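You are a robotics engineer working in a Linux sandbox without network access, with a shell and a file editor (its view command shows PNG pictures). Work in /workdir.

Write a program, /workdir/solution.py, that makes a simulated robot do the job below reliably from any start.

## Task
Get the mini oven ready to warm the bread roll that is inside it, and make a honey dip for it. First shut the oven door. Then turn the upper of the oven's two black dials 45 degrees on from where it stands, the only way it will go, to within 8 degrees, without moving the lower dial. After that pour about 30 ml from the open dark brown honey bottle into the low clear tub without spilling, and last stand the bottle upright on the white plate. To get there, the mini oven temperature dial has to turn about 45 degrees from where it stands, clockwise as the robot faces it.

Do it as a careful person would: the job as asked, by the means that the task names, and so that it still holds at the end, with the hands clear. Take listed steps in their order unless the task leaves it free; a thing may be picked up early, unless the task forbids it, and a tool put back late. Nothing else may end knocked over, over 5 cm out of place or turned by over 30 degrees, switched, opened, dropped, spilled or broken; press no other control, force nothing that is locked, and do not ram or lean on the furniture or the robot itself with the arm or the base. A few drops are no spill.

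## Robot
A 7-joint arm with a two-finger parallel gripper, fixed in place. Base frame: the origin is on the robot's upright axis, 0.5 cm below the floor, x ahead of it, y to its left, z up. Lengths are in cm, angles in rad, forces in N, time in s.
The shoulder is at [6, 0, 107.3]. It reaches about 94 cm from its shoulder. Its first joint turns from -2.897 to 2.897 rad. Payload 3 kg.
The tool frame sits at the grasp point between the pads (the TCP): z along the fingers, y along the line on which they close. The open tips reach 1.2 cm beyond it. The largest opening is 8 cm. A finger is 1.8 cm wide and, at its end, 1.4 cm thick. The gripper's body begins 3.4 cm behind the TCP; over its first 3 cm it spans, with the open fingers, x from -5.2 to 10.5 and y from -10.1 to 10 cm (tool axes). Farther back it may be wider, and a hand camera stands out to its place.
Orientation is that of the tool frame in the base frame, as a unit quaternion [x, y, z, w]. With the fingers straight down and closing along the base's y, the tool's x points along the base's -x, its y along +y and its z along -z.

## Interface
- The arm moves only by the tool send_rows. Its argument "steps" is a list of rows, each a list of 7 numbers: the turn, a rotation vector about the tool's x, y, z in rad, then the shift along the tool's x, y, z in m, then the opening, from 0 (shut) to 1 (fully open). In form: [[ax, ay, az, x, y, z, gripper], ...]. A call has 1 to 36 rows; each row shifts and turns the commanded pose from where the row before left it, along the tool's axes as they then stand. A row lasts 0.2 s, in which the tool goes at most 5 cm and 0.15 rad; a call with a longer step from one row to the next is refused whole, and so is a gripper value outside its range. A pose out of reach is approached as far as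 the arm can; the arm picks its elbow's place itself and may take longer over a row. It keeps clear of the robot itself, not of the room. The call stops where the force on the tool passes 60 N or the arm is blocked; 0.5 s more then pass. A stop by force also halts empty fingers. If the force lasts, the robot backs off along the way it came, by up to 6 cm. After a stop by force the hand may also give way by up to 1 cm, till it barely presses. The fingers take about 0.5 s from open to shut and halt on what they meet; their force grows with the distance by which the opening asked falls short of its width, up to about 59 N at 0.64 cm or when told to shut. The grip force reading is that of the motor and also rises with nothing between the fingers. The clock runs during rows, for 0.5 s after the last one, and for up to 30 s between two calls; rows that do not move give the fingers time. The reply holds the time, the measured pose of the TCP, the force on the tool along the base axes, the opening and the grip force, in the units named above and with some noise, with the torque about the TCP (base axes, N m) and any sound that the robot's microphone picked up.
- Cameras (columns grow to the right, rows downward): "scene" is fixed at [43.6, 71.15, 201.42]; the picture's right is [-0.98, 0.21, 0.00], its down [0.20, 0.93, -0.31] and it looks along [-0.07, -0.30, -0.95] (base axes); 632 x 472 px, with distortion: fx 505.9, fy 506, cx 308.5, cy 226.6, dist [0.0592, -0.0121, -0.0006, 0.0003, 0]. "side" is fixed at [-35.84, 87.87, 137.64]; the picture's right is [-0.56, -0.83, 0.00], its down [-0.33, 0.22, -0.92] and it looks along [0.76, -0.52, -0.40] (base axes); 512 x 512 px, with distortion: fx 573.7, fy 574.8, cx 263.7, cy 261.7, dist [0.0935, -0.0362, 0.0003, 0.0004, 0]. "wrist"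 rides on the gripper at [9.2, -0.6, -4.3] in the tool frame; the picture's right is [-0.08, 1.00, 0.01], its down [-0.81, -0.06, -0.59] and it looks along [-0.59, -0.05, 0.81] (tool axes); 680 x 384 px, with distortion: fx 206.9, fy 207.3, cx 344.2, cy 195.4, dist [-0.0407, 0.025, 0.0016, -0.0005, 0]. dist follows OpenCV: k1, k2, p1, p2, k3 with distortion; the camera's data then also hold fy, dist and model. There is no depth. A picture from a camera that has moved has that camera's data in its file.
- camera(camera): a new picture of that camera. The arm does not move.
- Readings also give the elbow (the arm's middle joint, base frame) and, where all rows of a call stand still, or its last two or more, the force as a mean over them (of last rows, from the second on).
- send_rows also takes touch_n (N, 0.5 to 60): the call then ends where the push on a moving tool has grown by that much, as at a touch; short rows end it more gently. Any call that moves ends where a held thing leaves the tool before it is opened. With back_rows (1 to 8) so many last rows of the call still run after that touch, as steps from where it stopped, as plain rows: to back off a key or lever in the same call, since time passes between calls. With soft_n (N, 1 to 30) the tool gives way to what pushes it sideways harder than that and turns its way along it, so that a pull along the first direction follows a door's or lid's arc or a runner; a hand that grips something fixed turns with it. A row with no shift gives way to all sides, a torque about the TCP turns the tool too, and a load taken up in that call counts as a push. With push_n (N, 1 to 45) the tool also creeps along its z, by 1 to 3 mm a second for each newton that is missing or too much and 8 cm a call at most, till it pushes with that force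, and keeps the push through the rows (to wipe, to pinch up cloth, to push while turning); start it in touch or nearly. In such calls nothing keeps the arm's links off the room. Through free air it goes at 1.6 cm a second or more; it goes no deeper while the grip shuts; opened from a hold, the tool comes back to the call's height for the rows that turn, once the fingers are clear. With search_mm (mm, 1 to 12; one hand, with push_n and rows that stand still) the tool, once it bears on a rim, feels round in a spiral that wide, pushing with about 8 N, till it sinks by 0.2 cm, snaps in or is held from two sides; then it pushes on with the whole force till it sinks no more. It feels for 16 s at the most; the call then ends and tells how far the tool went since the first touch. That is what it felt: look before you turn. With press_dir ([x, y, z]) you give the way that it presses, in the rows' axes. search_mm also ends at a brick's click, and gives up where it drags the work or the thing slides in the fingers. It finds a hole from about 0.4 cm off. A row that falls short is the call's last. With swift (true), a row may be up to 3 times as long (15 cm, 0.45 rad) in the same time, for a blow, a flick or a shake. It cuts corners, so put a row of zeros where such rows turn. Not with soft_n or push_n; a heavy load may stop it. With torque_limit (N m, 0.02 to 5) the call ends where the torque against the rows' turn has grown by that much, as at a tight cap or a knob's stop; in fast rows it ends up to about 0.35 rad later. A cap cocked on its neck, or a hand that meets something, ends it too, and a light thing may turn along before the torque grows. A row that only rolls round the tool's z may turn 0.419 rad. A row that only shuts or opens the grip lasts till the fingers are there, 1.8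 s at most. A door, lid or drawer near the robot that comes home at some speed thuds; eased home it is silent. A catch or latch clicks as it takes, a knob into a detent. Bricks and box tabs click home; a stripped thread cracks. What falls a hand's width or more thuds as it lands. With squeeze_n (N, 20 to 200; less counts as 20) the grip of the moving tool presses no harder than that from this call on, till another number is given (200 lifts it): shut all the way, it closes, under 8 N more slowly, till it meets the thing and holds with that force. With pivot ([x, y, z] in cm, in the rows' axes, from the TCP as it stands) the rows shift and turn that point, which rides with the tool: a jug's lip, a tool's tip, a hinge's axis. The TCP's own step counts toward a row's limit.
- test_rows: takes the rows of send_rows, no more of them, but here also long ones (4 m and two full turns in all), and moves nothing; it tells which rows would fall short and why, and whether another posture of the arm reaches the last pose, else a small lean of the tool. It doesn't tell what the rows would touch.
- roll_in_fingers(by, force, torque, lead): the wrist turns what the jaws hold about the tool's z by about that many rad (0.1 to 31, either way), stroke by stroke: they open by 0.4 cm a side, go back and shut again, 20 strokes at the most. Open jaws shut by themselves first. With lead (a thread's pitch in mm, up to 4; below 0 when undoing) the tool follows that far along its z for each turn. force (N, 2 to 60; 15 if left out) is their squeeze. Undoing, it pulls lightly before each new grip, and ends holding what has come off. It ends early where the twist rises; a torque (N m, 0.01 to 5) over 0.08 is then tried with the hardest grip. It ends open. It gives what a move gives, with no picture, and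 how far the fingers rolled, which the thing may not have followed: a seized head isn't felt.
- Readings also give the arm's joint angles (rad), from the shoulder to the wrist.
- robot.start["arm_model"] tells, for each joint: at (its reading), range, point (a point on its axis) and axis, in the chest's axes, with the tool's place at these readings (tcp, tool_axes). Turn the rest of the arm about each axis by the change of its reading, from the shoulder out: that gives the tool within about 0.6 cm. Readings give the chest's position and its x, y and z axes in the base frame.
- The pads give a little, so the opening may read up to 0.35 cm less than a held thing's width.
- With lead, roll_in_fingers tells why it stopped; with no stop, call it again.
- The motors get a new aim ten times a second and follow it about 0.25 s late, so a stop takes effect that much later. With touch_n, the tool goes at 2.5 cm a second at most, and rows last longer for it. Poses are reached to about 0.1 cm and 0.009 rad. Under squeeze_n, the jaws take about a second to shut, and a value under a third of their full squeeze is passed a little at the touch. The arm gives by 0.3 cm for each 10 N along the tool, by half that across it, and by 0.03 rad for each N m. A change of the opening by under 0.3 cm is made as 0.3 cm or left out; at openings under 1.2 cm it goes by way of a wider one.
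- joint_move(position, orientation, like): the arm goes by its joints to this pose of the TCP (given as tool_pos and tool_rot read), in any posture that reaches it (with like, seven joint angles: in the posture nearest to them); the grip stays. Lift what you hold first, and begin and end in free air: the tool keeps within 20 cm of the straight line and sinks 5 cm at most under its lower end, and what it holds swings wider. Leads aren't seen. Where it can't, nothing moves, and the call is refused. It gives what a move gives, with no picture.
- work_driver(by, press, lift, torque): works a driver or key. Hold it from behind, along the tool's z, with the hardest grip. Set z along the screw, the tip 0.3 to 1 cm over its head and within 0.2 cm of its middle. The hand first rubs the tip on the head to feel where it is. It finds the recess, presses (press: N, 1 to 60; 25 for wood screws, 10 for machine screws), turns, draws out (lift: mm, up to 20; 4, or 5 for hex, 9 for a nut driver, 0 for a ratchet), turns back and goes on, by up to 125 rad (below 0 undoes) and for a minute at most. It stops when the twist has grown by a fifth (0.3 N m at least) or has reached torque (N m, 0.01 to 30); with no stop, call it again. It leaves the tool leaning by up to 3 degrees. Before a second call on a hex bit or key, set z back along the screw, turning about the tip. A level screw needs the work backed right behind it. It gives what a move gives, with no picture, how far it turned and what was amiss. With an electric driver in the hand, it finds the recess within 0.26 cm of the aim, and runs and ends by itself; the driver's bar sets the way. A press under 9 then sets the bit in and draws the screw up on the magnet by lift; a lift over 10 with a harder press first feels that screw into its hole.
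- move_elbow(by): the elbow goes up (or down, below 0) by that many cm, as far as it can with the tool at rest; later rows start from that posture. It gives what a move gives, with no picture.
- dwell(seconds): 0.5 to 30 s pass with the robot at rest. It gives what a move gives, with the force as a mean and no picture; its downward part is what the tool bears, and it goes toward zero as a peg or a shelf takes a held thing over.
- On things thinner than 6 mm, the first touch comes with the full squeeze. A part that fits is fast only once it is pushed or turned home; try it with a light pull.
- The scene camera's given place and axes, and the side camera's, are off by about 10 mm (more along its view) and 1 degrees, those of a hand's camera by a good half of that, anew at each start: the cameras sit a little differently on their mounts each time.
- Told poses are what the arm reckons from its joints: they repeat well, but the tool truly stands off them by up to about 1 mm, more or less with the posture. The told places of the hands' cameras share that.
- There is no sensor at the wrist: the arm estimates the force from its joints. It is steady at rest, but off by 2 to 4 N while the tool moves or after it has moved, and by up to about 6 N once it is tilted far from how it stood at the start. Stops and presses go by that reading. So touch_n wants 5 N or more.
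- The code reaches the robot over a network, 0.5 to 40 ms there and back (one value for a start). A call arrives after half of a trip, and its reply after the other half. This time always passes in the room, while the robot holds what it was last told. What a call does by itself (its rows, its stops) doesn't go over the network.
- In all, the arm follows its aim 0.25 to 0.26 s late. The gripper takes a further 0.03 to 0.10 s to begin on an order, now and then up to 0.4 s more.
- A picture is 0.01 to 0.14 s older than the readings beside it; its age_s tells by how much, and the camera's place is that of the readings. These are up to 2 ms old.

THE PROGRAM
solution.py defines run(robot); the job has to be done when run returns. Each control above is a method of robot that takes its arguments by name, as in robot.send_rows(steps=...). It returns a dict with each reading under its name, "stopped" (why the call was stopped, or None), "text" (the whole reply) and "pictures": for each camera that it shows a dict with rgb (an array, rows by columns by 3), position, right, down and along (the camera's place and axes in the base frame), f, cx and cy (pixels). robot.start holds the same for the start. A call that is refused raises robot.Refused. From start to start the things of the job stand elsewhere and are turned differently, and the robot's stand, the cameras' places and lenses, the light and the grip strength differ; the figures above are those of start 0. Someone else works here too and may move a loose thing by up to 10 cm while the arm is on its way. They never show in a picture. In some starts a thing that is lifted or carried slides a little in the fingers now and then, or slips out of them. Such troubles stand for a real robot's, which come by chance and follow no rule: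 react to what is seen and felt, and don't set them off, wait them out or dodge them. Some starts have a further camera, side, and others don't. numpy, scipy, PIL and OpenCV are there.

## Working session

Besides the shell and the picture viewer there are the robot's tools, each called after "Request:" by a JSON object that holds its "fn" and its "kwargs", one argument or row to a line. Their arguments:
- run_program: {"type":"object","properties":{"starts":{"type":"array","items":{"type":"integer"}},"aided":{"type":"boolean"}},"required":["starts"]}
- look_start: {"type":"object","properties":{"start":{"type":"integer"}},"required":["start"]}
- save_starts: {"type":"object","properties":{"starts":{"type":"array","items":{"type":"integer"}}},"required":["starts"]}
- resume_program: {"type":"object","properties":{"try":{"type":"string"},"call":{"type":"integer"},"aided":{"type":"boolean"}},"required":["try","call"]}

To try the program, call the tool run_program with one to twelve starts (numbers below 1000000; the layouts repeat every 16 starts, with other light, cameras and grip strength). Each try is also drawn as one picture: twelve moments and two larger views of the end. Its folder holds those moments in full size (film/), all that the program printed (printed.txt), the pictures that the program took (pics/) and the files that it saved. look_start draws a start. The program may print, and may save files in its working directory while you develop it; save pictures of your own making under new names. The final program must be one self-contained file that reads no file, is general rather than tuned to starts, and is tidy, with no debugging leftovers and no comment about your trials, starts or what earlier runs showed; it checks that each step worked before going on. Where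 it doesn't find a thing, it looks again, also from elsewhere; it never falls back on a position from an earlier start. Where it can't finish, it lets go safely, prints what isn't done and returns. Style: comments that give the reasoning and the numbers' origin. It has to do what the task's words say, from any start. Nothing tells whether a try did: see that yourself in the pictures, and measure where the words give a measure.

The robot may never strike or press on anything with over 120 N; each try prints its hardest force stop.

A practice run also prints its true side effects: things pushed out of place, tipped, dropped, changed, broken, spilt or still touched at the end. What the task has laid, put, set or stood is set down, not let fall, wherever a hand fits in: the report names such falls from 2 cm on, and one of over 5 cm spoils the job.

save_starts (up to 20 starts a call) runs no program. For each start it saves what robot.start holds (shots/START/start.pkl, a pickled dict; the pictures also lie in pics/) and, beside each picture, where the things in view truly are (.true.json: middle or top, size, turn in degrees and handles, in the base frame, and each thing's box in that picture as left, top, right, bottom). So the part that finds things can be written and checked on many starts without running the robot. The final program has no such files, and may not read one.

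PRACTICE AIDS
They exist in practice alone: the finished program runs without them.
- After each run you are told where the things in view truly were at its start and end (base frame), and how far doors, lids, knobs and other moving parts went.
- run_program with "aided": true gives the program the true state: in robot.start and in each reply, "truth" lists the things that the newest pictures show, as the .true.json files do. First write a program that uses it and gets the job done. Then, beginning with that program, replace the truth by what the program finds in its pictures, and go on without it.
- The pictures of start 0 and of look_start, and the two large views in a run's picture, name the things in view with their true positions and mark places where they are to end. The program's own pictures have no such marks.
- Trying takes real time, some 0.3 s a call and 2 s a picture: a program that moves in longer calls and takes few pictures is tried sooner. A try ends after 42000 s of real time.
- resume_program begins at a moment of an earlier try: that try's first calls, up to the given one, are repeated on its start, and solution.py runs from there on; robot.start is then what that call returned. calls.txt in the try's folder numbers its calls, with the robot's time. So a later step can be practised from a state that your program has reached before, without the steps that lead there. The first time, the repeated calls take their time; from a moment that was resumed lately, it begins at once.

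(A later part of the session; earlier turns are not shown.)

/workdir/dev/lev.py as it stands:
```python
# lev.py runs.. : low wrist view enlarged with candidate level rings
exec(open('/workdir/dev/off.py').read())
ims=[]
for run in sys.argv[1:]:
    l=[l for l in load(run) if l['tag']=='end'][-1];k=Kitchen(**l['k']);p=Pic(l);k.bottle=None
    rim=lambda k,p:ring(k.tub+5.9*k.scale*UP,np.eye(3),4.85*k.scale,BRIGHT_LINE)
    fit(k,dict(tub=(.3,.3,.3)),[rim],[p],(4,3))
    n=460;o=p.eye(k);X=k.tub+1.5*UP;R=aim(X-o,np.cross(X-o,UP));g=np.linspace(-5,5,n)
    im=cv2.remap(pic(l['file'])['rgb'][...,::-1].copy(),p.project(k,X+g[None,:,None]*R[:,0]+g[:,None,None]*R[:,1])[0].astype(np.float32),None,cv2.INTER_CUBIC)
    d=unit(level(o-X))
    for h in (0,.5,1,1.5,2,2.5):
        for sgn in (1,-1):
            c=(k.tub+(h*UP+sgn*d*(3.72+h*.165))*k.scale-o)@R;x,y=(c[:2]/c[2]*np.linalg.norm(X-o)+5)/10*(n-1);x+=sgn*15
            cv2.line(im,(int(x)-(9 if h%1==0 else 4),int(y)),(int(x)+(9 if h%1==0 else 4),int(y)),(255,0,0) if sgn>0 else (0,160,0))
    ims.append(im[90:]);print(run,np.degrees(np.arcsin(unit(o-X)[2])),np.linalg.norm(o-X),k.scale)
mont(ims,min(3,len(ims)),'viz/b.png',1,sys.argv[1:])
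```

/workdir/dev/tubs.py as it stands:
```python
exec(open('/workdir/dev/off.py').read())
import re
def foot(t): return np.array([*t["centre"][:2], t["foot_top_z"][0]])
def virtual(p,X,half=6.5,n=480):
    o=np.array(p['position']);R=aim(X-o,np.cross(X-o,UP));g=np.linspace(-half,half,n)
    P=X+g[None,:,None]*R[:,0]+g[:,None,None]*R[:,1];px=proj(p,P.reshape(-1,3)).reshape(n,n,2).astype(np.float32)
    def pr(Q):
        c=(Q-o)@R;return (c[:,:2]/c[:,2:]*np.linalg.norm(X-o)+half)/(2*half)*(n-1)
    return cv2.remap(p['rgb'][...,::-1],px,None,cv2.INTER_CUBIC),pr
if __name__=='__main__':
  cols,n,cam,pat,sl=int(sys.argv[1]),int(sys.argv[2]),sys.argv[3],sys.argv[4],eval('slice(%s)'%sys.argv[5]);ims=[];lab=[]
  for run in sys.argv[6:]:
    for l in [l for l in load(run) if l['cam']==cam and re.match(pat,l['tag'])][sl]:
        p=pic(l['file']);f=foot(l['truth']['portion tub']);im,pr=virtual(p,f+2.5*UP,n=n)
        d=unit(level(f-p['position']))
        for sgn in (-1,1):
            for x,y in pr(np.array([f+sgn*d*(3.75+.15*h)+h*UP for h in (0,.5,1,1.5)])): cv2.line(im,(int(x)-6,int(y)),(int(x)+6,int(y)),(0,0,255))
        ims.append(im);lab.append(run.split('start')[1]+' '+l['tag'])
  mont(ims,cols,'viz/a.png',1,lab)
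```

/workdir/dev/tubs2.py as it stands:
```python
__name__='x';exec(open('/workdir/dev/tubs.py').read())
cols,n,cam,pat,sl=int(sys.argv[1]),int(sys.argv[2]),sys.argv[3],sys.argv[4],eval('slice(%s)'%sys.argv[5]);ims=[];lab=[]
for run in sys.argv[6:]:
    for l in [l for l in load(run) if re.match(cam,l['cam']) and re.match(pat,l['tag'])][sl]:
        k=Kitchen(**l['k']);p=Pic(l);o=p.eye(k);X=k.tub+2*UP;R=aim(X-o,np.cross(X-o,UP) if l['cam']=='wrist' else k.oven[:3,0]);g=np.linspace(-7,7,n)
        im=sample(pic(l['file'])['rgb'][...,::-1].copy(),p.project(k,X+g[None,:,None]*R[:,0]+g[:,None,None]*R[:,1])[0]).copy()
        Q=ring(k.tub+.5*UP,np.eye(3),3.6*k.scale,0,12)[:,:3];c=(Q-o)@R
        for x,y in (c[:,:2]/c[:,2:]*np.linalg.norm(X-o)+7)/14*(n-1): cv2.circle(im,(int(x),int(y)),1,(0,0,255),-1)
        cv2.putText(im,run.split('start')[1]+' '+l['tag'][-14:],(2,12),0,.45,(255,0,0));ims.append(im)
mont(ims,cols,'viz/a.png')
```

Request:
{"fn": "run_program", "kwargs": {
  "starts": [97,98,99,100,101,102,103,104,107,108,110,111],
  "aided": true
}}

```text
start 97: the program ran to its end; ended at 265 s after 164 calls; force stops 0; side effects: none; picture: runs/016_start97/film.png
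truly, at the start (base frame, cm): mini oven door middle [23.7, 62.8, 92.3], turned to 88.0 degrees (shut 0.0, open 88.0); mini oven temperature dial middle [45.7, 52.1, 108.9], turned to -0.0 degrees (shut 0.0, open 270.0); honey bottle middle [43.3, 39.2, 98.5], turned 57.0 degrees; portion tub middle [53.3, 28.5, 90.4], turned 34.0 degrees; side plate middle [76.5, 13.7, 88.3], turned 119.0 degrees; mini oven timer dial middle [45.7, 52.1, 99.1], turned to -0.0 degrees (shut 0.0, open 270.0)
truly, at the end (base frame, cm): mini oven door middle [33.2, 70.3, 104.0], turned to -0.0 degrees (shut 0.0, open 88.0); mini oven temperature dial middle [45.7, 52.1, 108.9], turned to 45.2 degrees (shut 0.0, open 270.0); honey bottle middle [76.3, 13.7, 96.8], turned 38.0 degrees; portion tub middle [53.3, 28.5, 90.4], turned 34.0 degrees; side plate middle [76.5, 13.7, 88.3], turned 119.0 degrees; toaster cancel button middle [62.5, 36.3, 91.3], slid to -0.0 (shut 0.0, open 0.2); toaster browning dial middle [66.0, 31.1, 91.3], turned to 100.0 degrees (shut 0.0, open 250.0); mini oven timer dial middle [45.7, 52.1, 99.1], turned to -0.0 degrees (shut 0.0, open 270.0); toaster lever middle [73.2, 40.7, 100.3], slid to -0.0 (shut 0.0, open 7.8); toaster middle [75.8, 42.8, 97.1], turned -52.0 degrees
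truly, parts that move: mini oven door turns from 0 (shut) to 88 (open) degrees: 88 at the start, -0 to 88 on the way, -0 at the end; mini oven temperature dial turns from 0 (shut) to 270 (open) degrees: -0 at the start, -0 to 45.2 on the way, 45.2 at the end; mini oven timer dial turns from 0 (shut) to 270 (open) degrees: -0 at the start, -0 to -0 on the way, -0 at the end; toaster browning dial turns from 0 (shut) to 250 (open) degrees: 100 at the start, 100 to 100 on the way, 100 at the end; toaster lever slides from 0 (shut) to 78 (open) mm: -0 at the start, -0 to -0 on the way, -0 at the end; toaster cancel button slides from 0 (shut) to 2 (open) mm: -0 at the start, -0 to -0 on the way, -0 at the end; kitchen timer dial turns from 0 (shut) to 355 (open) degrees: 0 at the start, 0 to 0 on the way, 0 at the end
ml 25.5 True

start 98: the program ran to its end; ended at 261 s after 166 calls; force stops 0; side effects: none; picture: runs/016_start98/film.png
truly, at the start (base frame, cm): mini oven door middle [7.6, 62.2, 86.0], turned to 88.0 degrees (shut 0.0, open 88.0); mini oven temperature dial middle [31.6, 57.0, 102.6], turned to -0.0 degrees (shut 0.0, open 270.0); honey bottle middle [31.8, 51.4, 92.2], turned -167.0 degrees; portion tub middle [54.5, 36.4, 90.3], turned -119.0 degrees; side plate middle [71.2, 29.8, 88.3], turned -150.0 degrees
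truly, at the end (base frame, cm): mini oven door middle [15.1, 71.7, 97.7], turned to -0.0 degrees (shut 0.0, open 88.0); mini oven temperature dial middle [31.6, 57.0, 102.6], turned to 44.7 degrees (shut 0.0, open 270.0); honey bottle middle [71.4, 29.8, 96.8], turned 162.0 degrees; portion tub middle [54.5, 36.4, 90.3], turned -119.0 degrees; side plate middle [71.2, 29.8, 88.3], turned -150.0 degrees; toaster browning dial middle [56.1, 43.0, 91.4], turned to 100.0 degrees (shut 0.0, open 250.0); toaster cancel button middle [51.9, 46.7, 91.4], slid to -0.0 (shut 0.0, open 0.2); toaster lever middle [60.3, 52.8, 100.9], slid to -0.0 (shut 0.0, open 8.2); toaster middle [62.1, 55.1, 97.6], turned -38.0 degrees; mini oven timer dial middle [31.6, 57.0, 92.7], turned to -0.0 degrees (shut 0.0, open 270.0); slice of bread middle [87.8, 13.4, 88.6]; side plate middle [87.7, 13.3, 88.3], turned 142.0 degrees
truly, parts that move: mini oven door turns from 0 (shut) to 88 (open) degrees: 88 at the start, -0 to 88 on the way, -0 at the end; mini oven temperature dial turns from 0 (shut) to 270 (open) degrees: -0 at the start, -0 to 44.7 on the way, 44.7 at the end; mini oven timer dial turns from 0 (shut) to 270 (open) degrees: -0 at the start, -0 to -0 on the way, -0 at the end; toaster browning dial turns from 0 (shut) to 250 (open) degrees: 100 at the start, 100 to 100 on the way, 100 at the end; toaster lever slides from 0 (shut) to 82 (open) mm: -0 at the start, -0 to -0 on the way, -0 at the end; kitchen timer dial turns from 0 (shut) to 355 (open) degrees: 0 at the start, 0 to 0 on the way, 0 at the end; toaster cancel button slides from 0 (shut) to 2 (open) mm: -0 at the start, -0 to -0 on the way, -0 at the end
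ml 25.6 True

start 99: the program ran to its end; ended at 285 s after 249 calls; force stops 0; side effects: none; picture: runs/016_start99/film.png
truly, at the start (base frame, cm): mini oven door middle [57.8, 34.2, 86.6], turned to 88.0 degrees (shut 0.0, open 88.0); mini oven temperature dial middle [69.6, 12.8, 103.3], turned to -0.0 degrees (shut 0.0, open 270.0); honey bottle middle [64.8, 4.7, 92.9], turned -140.0 degrees; portion tub middle [62.2, -11.1, 91.0], turned -86.0 degrees; side plate middle [72.3, -33.1, 89.0], turned 81.0 degrees; mini oven timer dial middle [69.6, 12.8, 93.4], turned to -0.0 degrees (shut 0.0, open 270.0)
truly, at the end (base frame, cm): mini oven door middle [69.9, 34.9, 98.4], turned to -0.0 degrees (shut 0.0, open 88.0); mini oven temperature dial middle [69.6, 12.8, 103.3], turned to 45.0 degrees (shut 0.0, open 270.0); honey bottle middle [60.3, 30.5, 92.9], turned -144.0 degrees; portion tub middle [62.2, -11.1, 91.0], turned -86.0 degrees; side plate middle [72.3, -33.1, 89.0], turned 81.0 degrees; mini oven timer dial middle [69.6, 12.8, 93.4], turned to -0.0 degrees (shut 0.0, open 270.0)
truly, parts that move: mini oven door turns from 0 (shut) to 88 (open) degrees: 88 at the start, -0 to 88 on the way, -0 at the end; mini oven temperature dial turns from 0 (shut) to 270 (open) degrees: -0 at the start, -0 to 45 on the way, 45 at the end; mini oven timer dial turns from 0 (shut) to 270 (open) degrees: -0 at the start, -0 to -0 on the way, -0 at the end; toaster browning dial turns from 0 (shut) to 250 (open) degrees: 100 at the start, 100 to 100 on the way, 100 at the end; toaster cancel button slides from 0 (shut) to 2 (open) mm: -0 at the start, -0 to -0 on the way, -0 at the end; toaster lever slides from 0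 (shut) to 74 (open) mm: -0 at the start, -0 to -0 on the way, -0 at the end
Stopped: only 20 ml of honey are to be seen in the tub. Not done: pour the honey, stand the bottle on the plate.

start 100: the program ran to its end; ended at 270 s after 176 calls; force stops 0; side effects: none; picture: runs/016_start100/film.png
truly, at the start (base frame, cm): mini oven door middle [8.8, 62.2, 92.6], turned to 88.0 degrees (shut 0.0, open 88.0); mini oven temperature dial middle [32.6, 56.4, 109.2], turned to -0.0 degrees (shut 0.0, open 270.0); honey bottle middle [31.6, 44.3, 98.8], turned 92.0 degrees; portion tub middle [47.1, 30.1, 90.0], turned 115.0 degrees; side plate middle [68.7, 25.9, 88.0], turned 137.0 degrees
truly, at the end (base frame, cm): mini oven door middle [16.6, 71.5, 104.3], turned to -0.0 degrees (shut 0.0, open 88.0); mini oven temperature dial middle [32.6, 56.4, 109.2], turned to 45.0 degrees (shut 0.0, open 270.0); honey bottle middle [68.7, 25.9, 96.4], turned 67.0 degrees; portion tub middle [47.1, 30.1, 90.0], turned 115.0 degrees; side plate middle [68.7, 25.9, 88.0], turned 137.0 degrees; toaster browning dial middle [56.0, 40.6, 90.9], turned to 100.0 degrees (shut 0.0, open 250.0); mini oven timer dial middle [32.6, 56.4, 99.3], turned to -0.0 degrees (shut 0.0, open 270.0); toaster lever middle [61.1, 51.2, 100.0], slid to -0.0 (shut 0.0, open 7.8); left base unit door middle [48.1, 27.7, 49.1], turned to 0.0 degrees (shut 0.0, open 108.0); toaster middle [63.1, 53.7, 96.7], turned -40.0 degrees
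truly, parts that move: mini oven door turns from 0 (shut) to 88 (open) degrees: 88 at the start, -0 to 88 on the way, -0 at the end; mini oven temperature dial turns from 0 (shut) to 270 (open) degrees: -0 at the start, -0 to 45 on the way, 45 at the end; mini oven timer dial turns from 0 (shut) to 270 (open) degrees: -0 at the start, -0 to -0 on the way, -0 at the end; toaster browning dial turns from 0 (shut) to 250 (open) degrees: 100 at the start, 100 to 100 on the way, 100 at the end; toaster cancel button slides from 0 (shut) to 2 (open) mm: -0 at the start, -0 to -0 on the way, -0 at the end; toaster lever slides from 0 (shut) to 78 (open) mm: -0 at the start, -0 to -0 on the way, -0 at the end; kitchen timer dial turns from 0 (shut) to 355 (open) degrees: 0 at the start, 0 to 0 on the way, 0 at the end; left base unit door turns from 0 (shut) to 108 (open) degrees: 0 at the start, 0 to 0 on the way, 0 at the end
ml 26.7 True

start 101: the program ran to its end; ended at 253 s after 178 calls; force stops 0; side effects: none; picture: runs/016_start101/film.png
truly, at the start (base frame, cm): mini oven door middle [13.7, 65.5, 85.5], turned to 88.0 degrees (shut 0.0, open 88.0); mini oven temperature dial middle [36.0, 56.9, 101.7], turned to 0.0 degrees (shut 0.0, open 270.0); honey bottle middle [28.5, 49.8, 91.6], turned -26.0 degrees; portion tub middle [47.4, 30.8, 88.7], turned 164.0 degrees; side plate middle [68.3, 22.7, 86.8], turned 134.0 degrees
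truly, at the end (base frame, cm): mini oven door middle [22.3, 73.6, 96.9], turned to -0.0 degrees (shut 0.0, open 88.0); mini oven temperature dial middle [36.0, 56.9, 101.7], turned to 45.1 degrees (shut 0.0, open 270.0); honey bottle middle [68.4, 22.5, 95.0], turned -69.0 degrees; portion tub middle [47.4, 30.8, 88.7], turned 164.0 degrees; side plate middle [68.3, 22.7, 86.8], turned 134.0 degrees; toaster browning dial middle [57.3, 39.0, 89.3], turned to 100.0 degrees (shut 0.0, open 250.0); mini oven timer dial middle [36.0, 56.9, 92.1], turned to -0.0 degrees (shut 0.0, open 270.0); left base unit door middle [47.5, 27.2, 48.8], turned to 0.0 degrees (shut 0.0, open 108.0); toaster lever middle [63.0, 48.5, 97.6], slid to -0.0 (shut 0.0, open 7.1); toaster middle [65.2, 50.5, 94.7], turned -47.0 degrees
truly, parts that move: mini oven door turns from 0 (shut) to 88 (open) degrees: 88 at the start, -0 to 88 on the way, -0 at the end; mini oven temperature dial turns from 0 (shut) to 270 (open) degrees: 0 at the start, 0 to 45.1 on the way, 45.1 at the end; mini oven timer dial turns from 0 (shut) to 270 (open) degrees: -0 at the start, -0 to -0 on the way, -0 at the end; toaster browning dial turns from 0 (shut) to 250 (open) degrees: 100 at the start, 100 to 100 on the way, 100 at the end; toaster lever slides from 0 (shut) to 71 (open) mm: -0 at the start, -0 to -0 on the way, -0 at the end; toaster cancel button slides from 0 (shut) to 2 (open) mm: -0 at the start, -0 to -0 on the way, -0 at the end; kitchen timer dial turns from 0 (shut) to 355 (open) degrees: 0 at the start, 0 to 0 on the way, 0 at the end; left base unit door turns from 0 (shut) to 108 (open) degrees: 0 at the start, 0 to 0 on the way, 0 at the end
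ml 27.5 True

start 102: the program ran to its end; ended at 256 s after 169 calls; force stops 0; side effects: none; picture: runs/016_start102/film.png
truly, at the start (base frame, cm): mini oven door middle [7.6, 71.2, 82.5], turned to 88.0 degrees (shut 0.0, open 88.0); mini oven temperature dial middle [30.8, 65.6, 98.7], turned to -0.0 degrees (shut 0.0, open 270.0); honey bottle middle [28.0, 61.0, 88.5], turned -88.0 degrees; portion tub middle [46.4, 43.4, 86.7], turned 57.0 degrees; side plate middle [70.0, 42.1, 84.7], turned -150.0 degrees; mini oven timer dial middle [30.8, 65.6, 89.0], turned to -0.0 degrees (shut 0.0, open 270.0)
truly, at the end (base frame, cm): mini oven door middle [15.1, 80.3, 93.9], turned to -0.0 degrees (shut 0.0, open 88.0); mini oven temperature dial middle [30.8, 65.6, 98.7], turned to 44.9 degrees (shut 0.0, open 270.0); honey bottle middle [69.9, 42.2, 93.0], turned -96.0 degrees; portion tub middle [46.4, 43.4, 86.7], turned 57.0 degrees; side plate middle [70.0, 42.1, 84.7], turned -150.0 degrees; toaster cancel button middle [50.9, 54.3, 87.3], slid to -0.0 (shut 0.0, open 0.2); toaster browning dial middle [55.2, 50.3, 87.3], turned to 100.0 degrees (shut 0.0, open 250.0); mini oven timer dial middle [30.8, 65.6, 89.0], turned to -0.0 degrees (shut 0.0, open 270.0); toaster lever middle [60.0, 60.8, 95.4], slid to -0.0 (shut 0.0, open 7.0); toaster middle [62.0, 63.2, 92.5], turned -39.0 degrees
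truly, parts that move: mini oven door turns from 0 (shut) to 88 (open) degrees: 88 at the start, -0 to 88 on the way, -0 at the end; mini oven temperature dial turns from 0 (shut) to 270 (open) degrees: -0 at the start, -0 to 44.9 on the way, 44.9 at the end; mini oven timer dial turns from 0 (shut) to 270 (open) degrees: -0 at the start, -0 to -0 on the way, -0 at the end; toaster browning dial turns from 0 (shut) to 250 (open) degrees: 100 at the start, 100 to 100 on the way, 100 at the end; toaster cancel button slides from 0 (shut) to 2 (open) mm: -0 at the start, -0 to -0 on the way, -0 at the end; toaster lever slides from 0 (shut) to 70 (open) mm: -0 at the start, -0 to -0 on the way, -0 at the end; kitchen timer dial turns from 0 (shut) to 355 (open) degrees: 0 at the start, 0 to 0 on the way, 0 at the end
ml 24.3 True

start 103: the program ran to its end; ended at 58 s after 28 calls; force stops 0; side effects: none; picture: runs/016_start103/film.png
truly, at the start (base frame, cm): mini oven door middle [34.1, 64.7, 88.7], turned to 88.0 degrees (shut 0.0, open 88.0); mini oven temperature dial middle [45.3, 42.1, 105.8], turned to 0.0 degrees (shut 0.0, open 270.0); honey bottle middle [49.9, 33.9, 95.1], turned 27.0 degrees; portion tub middle [37.6, 14.1, 93.2], turned 91.0 degrees; side plate middle [48.2, -6.8, 91.1], turned -79.0 degrees; toaster lever middle [60.2, 16.3, 104.2], slid to -0.0 (shut 0.0, open 8.5); toaster middle [63.4, 16.3, 100.7], turned -90.0 degrees; toaster cancel button middle [49.1, 19.3, 94.3], slid to -0.0 (shut 0.0, open 0.2); toaster browning dial middle [48.8, 13.1, 94.3], turned to 100.0 degrees (shut 0.0, open 250.0); glue box middle [71.4, -0.8, 101.4], turned -9.0 degrees; mini oven timer dial middle [45.3, 42.1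, 95.7], turned to -0.0 degrees (shut 0.0, open 270.0)
truly, at the end (base frame, cm): mini oven door middle [46.6, 64.8, 100.8], turned to -0.0 degrees (shut 0.0, open 88.0); mini oven temperature dial middle [45.3, 42.1, 105.8], turned to 0.0 degrees (shut 0.0, open 270.0); honey bottle middle [49.9, 33.9, 95.1], turned 27.0 degrees; portion tub middle [37.6, 14.1, 93.2], turned 91.0 degrees; side plate middle [48.2, -6.8, 91.1], turned -79.0 degrees; mini oven timer dial middle [45.3, 42.1, 95.7], turned to -0.0 degrees (shut 0.0, open 270.0)
truly, parts that move: mini oven door turns from 0 (shut) to 88 (open) degrees: 88 at the start, -0 to 88 on the way, -0 at the end; mini oven temperature dial turns from 0 (shut) to 270 (open) degrees: 0 at the start, 0 to 0 on the way, 0 at the end; toaster lever slides from 0 (shut) to 85 (open) mm: -0 at the start, -0 to -0 on the way, -0 at the end; toaster cancel button slides from 0 (shut) to 2 (open) mm: -0 at the start, -0 to -0 on the way, -0 at the end; toaster browning dial turns from 0 (shut) to 250 (open) degrees: 100 at the start, 100 to 100 on the way, 100 at the end; mini oven timer dial turns from 0 (shut) to 270 (open) degrees: -0 at the start, -0 to -0 on the way, -0 at the end
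Stopped: the arm has no clear way to the bottle. Not done: turn the upper dial, pour the honey, stand the bottle on the plate.

start 104: the program ran to its end; ended at 259 s after 174 calls; force stops 0; side effects: none; picture: runs/016_start104/film.png
truly, at the start (base frame, cm): mini oven door middle [10.6, 66.2, 84.3], turned to 88.0 degrees (shut 0.0, open 88.0); mini oven temperature dial middle [33.9, 60.7, 100.5], turned to 0.0 degrees (shut 0.0, open 270.0); honey bottle middle [35.9, 51.2, 90.3], turned 42.0 degrees; portion tub middle [52.5, 40.5, 88.5], turned -16.0 degrees; side plate middle [70.2, 32.2, 86.5], turned 154.0 degrees; mini oven timer dial middle [33.9, 60.7, 90.8], turned to -0.0 degrees (shut 0.0, open 270.0); toaster cancel button middle [52.6, 49.3, 89.2], slid to -0.0 (shut 0.0, open 0.2)
truly, at the end (base frame, cm): mini oven door middle [18.1, 75.3, 95.7], turned to -0.0 degrees (shut 0.0, open 88.0); mini oven temperature dial middle [33.9, 60.7, 100.5], turned to 44.6 degrees (shut 0.0, open 270.0); honey bottle middle [70.3, 32.0, 94.8], turned 6.0 degrees; portion tub middle [52.5, 40.5, 88.5], turned -16.0 degrees; side plate middle [70.2, 32.3, 86.5], turned 154.0 degrees; toaster cancel button middle [52.6, 49.3, 89.2], slid to -0.0 (shut 0.0, open 0.2); toaster browning dial middle [56.8, 45.3, 89.2], turned to 100.0 degrees (shut 0.0, open 250.0); mini oven timer dial middle [33.9, 60.7, 90.8], turned to -0.0 degrees (shut 0.0, open 270.0); toaster lever middle [61.7, 55.9, 97.8], slid to -0.0 (shut 0.0, open 7.4); toaster middle [63.7, 58.4, 94.7], turned -39.0 degrees
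truly, parts that move: mini oven door turns from 0 (shut) to 88 (open) degrees: 88 at the start, -0 to 88 on the way, -0 at the end; mini oven temperature dial turns from 0 (shut) to 270 (open) degrees: 0 at the start, 0 to 44.6 on the way, 44.6 at the end; mini oven timer dial turns from 0 (shut) to 270 (open) degrees: -0 at the start, -0 to -0 on the way, -0 at the end; toaster cancel button slides from 0 (shut) to 2 (open) mm: -0 at the start, -0 to -0 on the way, -0 at the end; toaster browning dial turns from 0 (shut) to 250 (open) degrees: 100 at the start, 100 to 100 on the way, 100 at the end; toaster lever slides from 0 (shut) to 74 (open) mm: -0 at the start, -0 to -0 on the way, -0 at the end; kitchen timer dial turns from 0 (shut) to 355 (open) degrees: 0 at the start, 0 to 0 on the way, 0 at the end
ml 25.3 True

start 107: the program ran to its end; ended at 263 s after 168 calls; force stops 0; side effects: none; picture: runs/016_start107/film.png
truly, at the start (base frame, cm): mini oven door middle [22.0, 63.3, 83.3], turned to 88.0 degrees (shut 0.0, open 88.0); mini oven temperature dial middle [43.5, 53.2, 99.4], turned to -0.0 degrees (shut 0.0, open 270.0); honey bottle middle [48.4, 45.0, 89.3], turned 32.0 degrees; portion tub middle [51.1, 29.7, 87.5], turned -153.0 degrees; side plate middle [75.8, 19.7, 85.5], turned -108.0 degrees
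truly, at the end (base frame, cm): mini oven door middle [31.1, 70.7, 94.7], turned to -0.0 degrees (shut 0.0, open 88.0); mini oven temperature dial middle [43.5, 53.2, 99.4], turned to 45.5 degrees (shut 0.0, open 270.0); honey bottle middle [75.7, 19.7, 93.7], turned -32.0 degrees; portion tub middle [51.1, 29.7, 87.5], turned -153.0 degrees; side plate middle [75.7, 19.7, 85.5], turned -108.0 degrees; mini oven timer dial middle [43.5, 53.2, 89.8], turned to -0.0 degrees (shut 0.0, open 270.0); toaster cancel button middle [60.4, 38.9, 88.0], slid to -0.0 (shut 0.0, open 0.2); toaster browning dial middle [63.6, 34.4, 88.0], turned to 100.0 degrees (shut 0.0, open 250.0); toaster lever middle [69.8, 42.9, 96.1], slid to -0.0 (shut 0.0, open 6.9); toaster middle [72.0, 44.7, 93.2], turned -51.0 degrees
truly, parts that move: mini oven door turns from 0 (shut) to 88 (open) degrees: 88 at the start, -0 to 88 on the way, -0 at the end; mini oven temperature dial turns from 0 (shut) to 270 (open) degrees: -0 at the start, -0 to 45.5 on the way, 45.5 at the end; mini oven timer dial turns from 0 (shut) to 270 (open) degrees: -0 at the start, -0 to -0 on the way, -0 at the end; toaster browning dial turns from 0 (shut) to 250 (open) degrees: 100 at the start, 100 to 100 on the way, 100 at the end; toaster lever slides from 0 (shut) to 69 (open) mm: -0 at the start, -0 to -0 on the way, -0 at the end; toaster cancel button slides from 0 (shut) to 2 (open) mm: -0 at the start, -0 to -0 on the way, -0 at the end; kitchen timer dial turns from 0 (shut) to 355 (open) degrees: 0 at the start, 0 to 0 on the way, 0 at the end
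ml 24.9 True

start 108: the program ran to its end; ended at 256 s after 176 calls; force stops 0; side effects: none; picture: runs/016_start108/film.png
truly, at the start (base frame, cm): mini oven door middle [12.9, 63.3, 86.9], turned to 88.0 degrees (shut 0.0, open 88.0); mini oven temperature dial middle [35.5, 53.9, 103.6], turned to -0.0 degrees (shut 0.0, open 270.0); honey bottle middle [41.1, 47.9, 93.2], turned 111.0 degrees; portion tub middle [49.5, 28.8, 89.5], turned -105.0 degrees; side plate middle [65.8, 17.9, 87.4], turned -145.0 degrees; toaster browning dial middle [56.0, 34.5, 90.1], turned to 100.0 degrees (shut 0.0, open 250.0)
truly, at the end (base frame, cm): mini oven door middle [22.0, 71.4, 98.7], turned to -0.0 degrees (shut 0.0, open 88.0); mini oven temperature dial middle [35.5, 53.9, 103.6], turned to 45.0 degrees (shut 0.0, open 270.0); honey bottle middle [65.9, 17.9, 95.9], turned 42.0 degrees; portion tub middle [49.5, 28.8, 89.5], turned -105.0 degrees; side plate middle [65.8, 17.9, 87.4], turned -145.0 degrees; toaster cancel button middle [52.3, 39.1, 90.1], slid to -0.0 (shut 0.0, open 0.2); toaster browning dial middle [56.0, 34.5, 90.1], turned to 100.0 degrees (shut 0.0, open 250.0); mini oven timer dial middle [35.5, 53.9, 93.7], turned to -0.0 degrees (shut 0.0, open 270.0); toaster lever middle [62.8, 44.5, 98.5], slid to -0.0 (shut 0.0, open 7.3); toaster middle [65.3, 46.7, 95.5], turned -48.0 degrees; kitchen timer dial middle [84.8, 27.1, 91.5], turned to 0.0 degrees (shut 0.0, open 355.0); kitchen timer middle [84.8, 27.1, 88.3], turned -84.0 degrees; maple syrup jug middle [84.6, 38.7, 96.7], turned 60.0 degrees
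truly, parts that move: mini oven door turns from 0 (shut) to 88 (open) degrees: 88 at the start, -0 to 88 on the way, -0 at the end; mini oven temperature dial turns from 0 (shut) to 270 (open) degrees: -0 at the start, -0 to 45 on the way, 45 at the end; toaster browning dial turns from 0 (shut) to 250 (open) degrees: 100 at the start, 100 to 100 on the way, 100 at the end; mini oven timer dial turns from 0 (shut) to 270 (open) degrees: -0 at the start, -0 to -0 on the way, -0 at the end; toaster cancel button slides from 0 (shut) to 2 (open) mm: -0 at the start, -0 to -0 on the way, -0 at the end; toaster lever slides from 0 (shut) to 73 (open) mm: -0 at the start, -0 to -0 on the way, -0 at the end; kitchen timer dial turns from 0 (shut) to 355 (open) degrees: 0 at the start, 0 to 0 on the way, 0 at the end
ml 27.8 True

start 110: the program ran to its end; ended at 258 s after 183 calls; force stops 0; side effects: none; picture: runs/016_start110/film.png
truly, at the start (base frame, cm): mini oven door middle [16.0, 67.7, 84.9], turned to 88.0 degrees (shut 0.0, open 88.0); mini oven temperature dial middle [38.9, 60.8, 101.2], turned to -0.0 degrees (shut 0.0, open 270.0); honey bottle middle [42.6, 53.5, 91.0], turned 55.0 degrees; portion tub middle [52.2, 39.4, 89.1], turned 33.0 degrees; side plate middle [67.7, 24.6, 87.1], turned 60.0 degrees; toaster cancel button middle [57.2, 48.7, 90.1], slid to -0.0 (shut 0.0, open 0.2); toaster lever middle [66.5, 54.3, 99.3], slid to -0.0 (shut 0.0, open 7.9); toaster browning dial middle [61.4, 44.2, 90.1], turned to 100.0 degrees (shut 0.0, open 250.0); mini oven timer dial middle [38.9, 60.8, 91.5], turned to -0.0 degrees (shut 0.0, open 270.0); toaster middle [68.6, 56.6, 96.1], turned -43.0 degrees
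truly, at the end (base frame, cm): mini oven door middle [24.0, 76.4, 96.4], turned to -0.0 degrees (shut 0.0, open 88.0); mini oven temperature dial middle [38.9, 60.8, 101.2], turned to 44.9 degrees (shut 0.0, open 270.0); honey bottle middle [67.6, 24.6, 95.4], turned -13.0 degrees; portion tub middle [52.2, 39.4, 89.1], turned 33.0 degrees; side plate middle [67.7, 24.6, 87.1], turned 60.0 degrees; toaster cancel button middle [57.2, 48.7, 90.1], slid to -0.0 (shut 0.0, open 0.2); toaster browning dial middle [61.4, 44.2, 90.1], turned to 100.0 degrees (shut 0.0, open 250.0); mini oven timer dial middle [38.9, 60.8, 91.5], turned to -0.0 degrees (shut 0.0, open 270.0); toaster lever middle [66.5, 54.3, 99.3], slid to -0.0 (shut 0.0, open 7.9); toaster middle [68.6, 56.6, 96.1], turned -43.0 degrees
truly, parts that move: mini oven door turns from 0 (shut) to 88 (open) degrees: 88 at the start, -0 to 88 on the way, -0 at the end; mini oven temperature dial turns from 0 (shut) to 270 (open) degrees: -0 at the start, -0 to 44.9 on the way, 44.9 at the end; toaster cancel button slides from 0 (shut) to 2 (open) mm: -0 at the start, -0 to -0 on the way, -0 at the end; toaster lever slides from 0 (shut) to 79 (open) mm: -0 at the start, -0 to -0 on the way, -0 at the end; toaster browning dial turns from 0 (shut) to 250 (open) degrees: 100 at the start, 100 to 100 on the way, 100 at the end; mini oven timer dial turns from 0 (shut) to 270 (open) degrees: -0 at the start, -0 to -0 on the way, -0 at the end; kitchen timer dial turns from 0 (shut) to 355 (open) degrees: 0 at the start, 0 to 0 on the way, 0 at the end
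ml 26.0 True

start 111: the program ran to its end; ended at 253 s after 173 calls; force stops 0; side effects: none; picture: runs/016_start111/film.png
truly, at the start (base frame, cm): mini oven door middle [24.1, 68.9, 92.1], turned to 88.0 degrees (shut 0.0, open 88.0); mini oven temperature dial middle [37.0, 48.5, 108.4], turned to 0.0 degrees (shut 0.0, open 270.0); honey bottle middle [40.0, 40.5, 98.2], turned 119.0 degrees; portion tub middle [34.5, 24.9, 88.9], turned 140.0 degrees; side plate middle [42.7, 2.6, 86.9], turned -175.0 degrees; mini oven timer dial middle [37.0, 48.5, 98.7], turned to -0.0 degrees (shut 0.0, open 270.0)
truly, at the end (base frame, cm): mini oven door middle [36.0, 70.2, 103.6], turned to -0.0 degrees (shut 0.0, open 88.0); mini oven temperature dial middle [37.0, 48.5, 108.4], turned to 45.5 degrees (shut 0.0, open 270.0); honey bottle middle [42.9, 2.9, 95.2], turned 43.0 degrees; portion tub middle [34.5, 24.9, 88.9], turned 140.0 degrees; side plate middle [42.7, 2.6, 86.9], turned -175.0 degrees; toaster cancel button middle [43.5, 27.5, 89.6], slid to -0.0 (shut 0.0, open 0.2); toaster browning dial middle [43.8, 21.2, 89.6], turned to 100.0 degrees (shut 0.0, open 250.0); mini oven timer dial middle [37.0, 48.5, 98.7], turned to -0.0 degrees (shut 0.0, open 270.0); toaster lever middle [53.8, 25.5, 98.1], slid to -0.0 (shut 0.0, open 7.3); toaster middle [56.7, 25.8, 95.1], turned -84.0 degrees; kitchen timer dial middle [60.8, 5.6, 90.4], turned to 0.0 degrees (shut 0.0, open 355.0); kitchen timer middle [60.8, 5.6, 87.5], turned -112.0 degrees
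truly, parts that move: mini oven door turns from 0 (shut) to 88 (open) degrees: 88 at the start, -0 to 88 on the way, -0 at the end; mini oven temperature dial turns from 0 (shut) to 270 (open) degrees: 0 at the start, 0 to 45.5 on the way, 45.5 at the end; mini oven timer dial turns from 0 (shut) to 270 (open) degrees: -0 at the start, -0 to -0 on the way, -0 at the end; toaster browning dial turns from 0 (shut) to 250 (open) degrees: 100 at the start, 100 to 100 on the way, 100 at the end; toaster lever slides from 0 (shut) to 73 (open) mm: -0 at the start, -0 to -0 on the way, -0 at the end; toaster cancel button slides from 0 (shut) to 2 (open) mm: -0 at the start, -0 to -0 on the way, -0 at the end; kitchen timer dial turns from 0 (shut) to 355 (open) degrees: 0 at the start, 0 to 0 on the way, 0 at the end
ml 26.4 True
```

```bash
cd /workdir
for n in 97 98 99 100 101 102 104 107 108 110 111; do echo -n "$n vis $(grep dose runs/016_start$n/dev.txt | tail -2 | head -1| awk '{print $7}'): "; grep dose runs/016_start$n/dev.txt | awk '$4>0{if($2!=l)printf "| %s: ",$2; l=$2; printf "%.0f%s ",$4,$5=="True"?"C":""}' | cut -c1-230; echo; done | grep .; python3 dev/tubs2.py 8 170 'scene' 'dose|pour_honey.pour' 0,32,2 016_start99; python3 dev/lev.py $(for n in 97 98 100 101 102 104 107 108 110 111; do echo 016_start$n; done) >/dev/null; python3 - <<'E'
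import cv2,numpy as np
b=cv2.imread('viz/b.png');t=[b[r*370:(r+1)*370,c*460:(c+1)*460] for r in range(4) for c in range(3)][:10]
m=np.vstack([np.hstack(t[:5]),np.hstack(t[5:])]);cv2.imwrite('viz/b.png',cv2.resize(m,None,fx=.65,fy=.65,interpolation=cv2.INTER_AREA))
E
```

```text
97 vis 1.00: | 89.8: 2 3 3 | 91.6: 3 | 92.8: 21 | 83.6: 26C 
98 vis 1.00: | 85.1: 0 | 86.9: 3 4 4 | 87.9: 5 | 88.0: 16 22 22 | 88.9: 24 25C | 79.3: 26C 
99 vis 0.64: | 85.3: 3 3 | 86.8: 3 | 88.2: 19 | 78.9: 24 | 88.6: 23 | 89.0: 26 26 | 89.3: 26 | 89.6: 26 | 89.7: 26 26 | 90.2: 26 26 | 90.9: 26 | 91.1: 26 | 91.7: 26 | 92.0: 23 | 92.1: 23 | 92.9: 23 | 93.4: 23 | 93.6: 23 | 94.5: 23 | 95.1: 23 |
100 vis 1.00: | 89.6: 2 | 89.7: 2 2 | 91.1: 5 12 16 16 | 92.6: 16 | 93.3: 27C | 83.9: 27C 
101 vis 0.88: | 89.8: 0 | 91.0: 1 2 2 | 92.8: 6 8 8 | 94.2: 8 | 95.6: 24 | 86.3: 28C 
102 vis 1.00: | 88.3: 0 | 89.8: 3 4 4 | 91.5: 6 17 21 21 | 92.0: 24C | 82.3: 24C 
104 vis 0.77: | 89.6: 0 | 91.4: 2 3 3 | 92.6: 3 | 94.3: 16 22 25C | 84.8: 25C 
107 vis 1.00: | 85.6: 0 | 87.1: 2 5 5 | 88.6: 11 | 88.5: 17 17 | 89.2: 21 23 23 | 90.0: 25C | 80.1: 25C 
108 vis 0.92: | 91.0: 2 2 | 92.7: 5 12 12 12 | 94.2: 12 | 95.8: 21 | 85.6: 28C 
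110 vis 0.78: | 89.8: 1 3 3 | 91.5: 8 13 14 14 | 92.9: 16 21 24 24 24 | 93.1: 26C | 83.7: 26C 
111 vis 0.82: | 90.2: 1 1 | 91.3: 3 4 4 | 92.6: 4 | 94.3: 17 22 26C | 84.7: 26C 
```

View /workdir/viz/a.png

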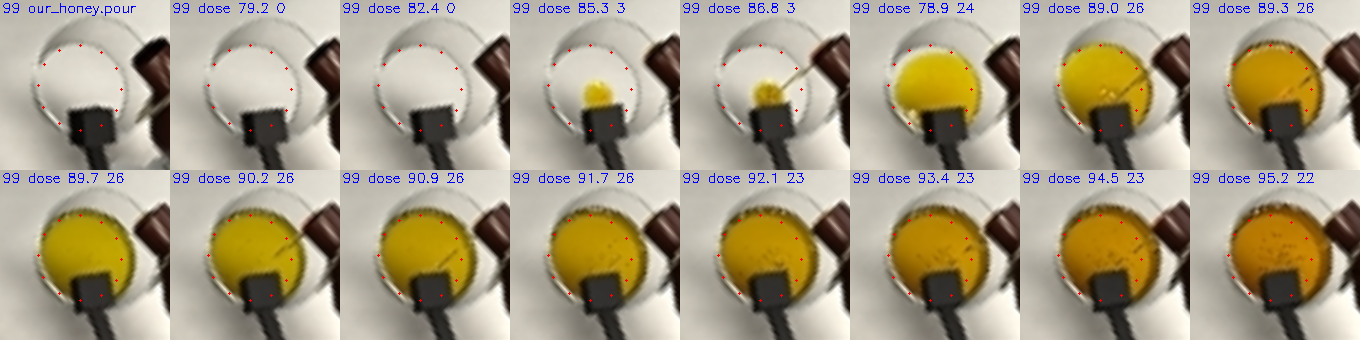

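View /workdir/viz/b.png

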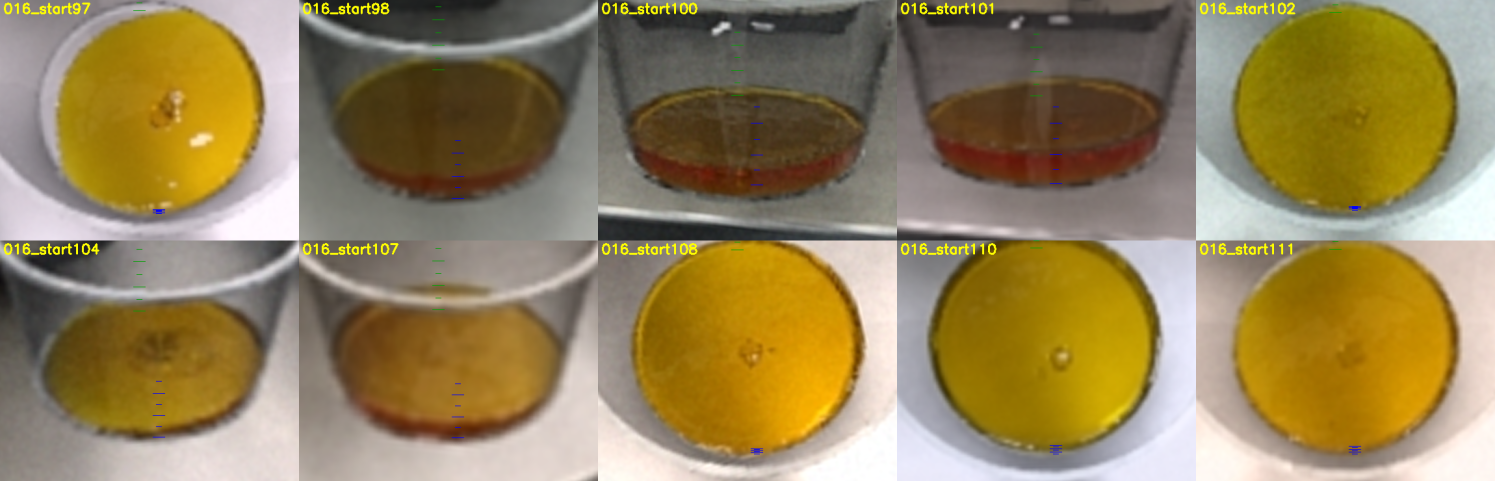

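```bash
cd /workdir && cat > dev/h3.py <<'E'
import sys,glob,numpy as np
R=[]
for f in sorted(glob.glob(f'runs/{sys.argv[1]}_start*/dev.txt')):
    D=[(float(l.split()[1]),float(l.split()[3]),l.split()[4]=='True',float(l.split()[8])) for l in open(f) if 'dose' in l];G=[]
    for d in D:
        if G and abs(G[-1][-1][0]-d[0])<.15 and abs(G[-1][-1][3]-d[3])<.35: G[-1].append(d)
        else: G.append([d])
    for g in G:
        if len(g)>1 and g[-1][1]-g[0][1]>3 and not g[-1][2]: R.append((g[0][1],g[-1][1],(g[-1][3]-g[0][3])/.0139))
R=np.array(R);print(R.round().astype(int).tolist(),(R[:,1]-R[:,0]).sum(),R[:,2].sum())
E
python3 dev/h3.py 016; cat runs/016_start*/dev.txt | grep find_door | awk '{printf "%s %s; ",$4,$5}'; echo; grep -h '^dial' runs/016_start*/dev.txt | awk '{printf "%.0f(%.2f) ",$2,$3}'; echo; grep -h swing runs/016_start*/dev.txt | sort -k3 -n | tail -3; for w in find_bottle find_tub find_plate find_toaster find_oven; do echo $w; grep $w runs/016_start*/dev.txt | sed 's/runs.016_start//; s/.dev.txt:[a-z_]*//' | sort -k4 | head -2; done; python3 - <<'E'
import glob,re,numpy as np
E=[]
for f in glob.glob('runs/016_start*/dev.txt'):
    for l in open(f):
        m=re.findall(r'\[([^\]]*)\]',l)
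        if (l.startswith('find') and len(m)==2) or l.startswith('dial'): E.append((np.abs(np.array(m[-1].split(),float)).max(),f[14:17],l.strip()))
for e in sorted(E)[-5:]: print(e)
E
grep -h jaws runs/016_start*/dev.txt | awk '{print $4}' | sort -n | uniq -c | awk '{printf "%s:%s ",$2,$1}'; echo; grep -v swing runs/016_start103/dev.txt; cat /tmp/d3 /tmp/d4 | grep -c moved; cat /tmp/d3 /tmp/d4 | grep Stopped | sed 's/Not done.*//; s/Stopped: the arm has no clear//'; awk '{for(i=1;i<NF;i++) if($i=="vis"&&$(i+1)<.7&&$(i+1)>0) print}' /tmp/d3 /tmp/d4 | grep tub
```

```text
[[5, 16, 10], [17, 21, 7], [2, 5, 7], [11, 17, 8], [5, 12, 3], [8, 14, 6], [16, 24, 23], [5, 22, 11]] 63.199999999999996 75.5395683453236
0.59/0.46 -0.1; 0.88/0.47 0.5; 0.66/0.51 0.3; 0.80/0.50 0.1; 0.71/0.39 0.9; 0.67/0.60 0.6; 0.80/0.45 0.2; 0.67/0.42 0.4; 0.60/0.46 0.3; 0.71/0.47 0.1; 0.62/0.48 0.2; 0.83/0.46 0.4; 
1(0.22) 47(0.22) -0(0.17) 48(0.16) 0(0.19) 47(0.23) 1(0.21) 46(0.20) 0(0.23) 48(0.20) -0(0.20) 47(0.19) 1(0.19) 46(0.15) 2(0.21) 48(0.15) -0(0.17) 47(0.18) -0(0.20) 47(0.18) 1(0.12) 47(0.13) 
  swing dev 0.21 len 1.81 t 3.6
  swing dev 0.50 len 2.07 t 4.1
  swing dev 3.65 len 2.31 t 5.5
find_bottle
108 15 True 0.63/0.41 [26.3 -1.  -2.2] [-0.  1.  0.]
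104 27 True 0.67/0.33 [ 0.  -9.9 -2.2] [-0.  0. -0.]
find_tub
100 6 True 0.44/0.24 [ 45.9 -12.1  -5. ] [-2.  2. -0.]
107 49 True 0.46/0.16 [ 41.8 -10.3   1.7] [-2.  1.  1.]
find_plate
110 60 True 0.71/0.22 [64.5 -8.8  2. ] [ 1. -1.  1.]
100 6 True 0.76/0.00 [65.3 -1.7 -5. ] [-0.  1. -0.]
find_toaster
111 6 True 0.62/0.56 [43.6 16.1 -6.1] 
100 6 True 0.64/0.51 [43.2 15.6 -5. ] 
find_oven
103 3 True 0.78/0.57 [0. 0. 0.] 
98 3 True 0.80/0.52 [0. 0. 0.] 
(np.float64(5.0), '100', 'find_tub 50 True 0.67/0.26 [ 46.  -12.6  -4.5] [-0. -3.  5.]')
(np.float64(5.0), '97/', 'find_plate 6 True 0.93/0.00 [67.4 -0.6 -4.4] [-4. -0.  5.]')
(np.float64(5.0), '97/', 'find_tub 6 True 0.47/0.20 [41.5 -9.7 -4.4] [-3.  1.  5.]')
(np.float64(5.0), '99/', 'find_tub 28 True 0.62/0.31 [41.3 -9.8  1.8] [-5.  1.  2.]')
(np.float64(7.0), '108', 'find_tub 28 True 0.50/0.28 [46.2 -6.8  0.1] [-0.  7.  2.]')
0.00:12 3.08:1 3.09:2 3.10:6 3.11:3 3.12:12 3.13:5 3.14:6 3.15:6 3.16:4 3.17:5 3.18:3 6.98:1 7.00:1 7.04:2 7.05:1 7.07:1 7.08:2 7.10:2 7.11:1 7.14:2 7.15:2 7.16:1 7.19:1 7.20:1 7.21:2 7.26:1 7.28:1 
find_oven 3 True 0.78/0.57 [0. 0. 0.] 
find_plate 6 True 0.97/0.00 [65.3  0.8  2. ] [-3. -3.  2.]
find_tub 6 True 0.69/0.21 [45.  -9.2  2. ] [-2. -2.  2.]
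find_toaster 6 True 0.76/0.69 [43.3 16.8  2. ] 
find_bottle 6 True 0.83/0.38 [26.1  3.1 -2.2] [ 0.  1. -1.]
  jaws 0.0 /s 0.00 15.1 [0.9, -3.4, 1.9]
approach the oven door (0, 0, 5) 26.6
find_door 9 True 0.80/0.50  0.1
find_bottle 11 True 0.83/0.51 [26.1  3.1 -2.2] [ 1.  1. -2.]
91
7:bottle:the_bottle:7  way to the bottle. 
7:bottle:waist:7  way to the bottle. 
7:bottle:bottle_late:17  way to the bottle. 
0:plate:bottle_late:0 (-90, -1, 18) [moved plate [62. 10.]]  way to the plate. 
1:plate:bottle_late:1 (-45, -1, 18) [moved plate [69.  6.]]  way to the plate. 
7:tub:waist:7  way to the bottle. 
7:tub:the_oven:27 [moved tub [40. -7.]]  way to the bottle. 
7:plate:bottle_late:7  way to the bottle. 
3:tub:the_oven:23 [moved tub [38. -7.]] (-45, -1, 18) vis 0.65 28s
11:tub:waist:11 [moved tub [42. -6.]] (-30, 1, 18) (-15, 1, 18) vis 0.63 41s
11:tub:the_oven:211 [moved tub [45. -7.]] (-15, 1, 18) vis 0.53 27s
12:tub:the_oven:212 [moved tub [39. -8.]] (-90, -1, 16) vis 0.60 27s
15:tub:the_oven:215 [moved tub [51. -6.]] (-90, -1, 18) vis 0.33 23s
```

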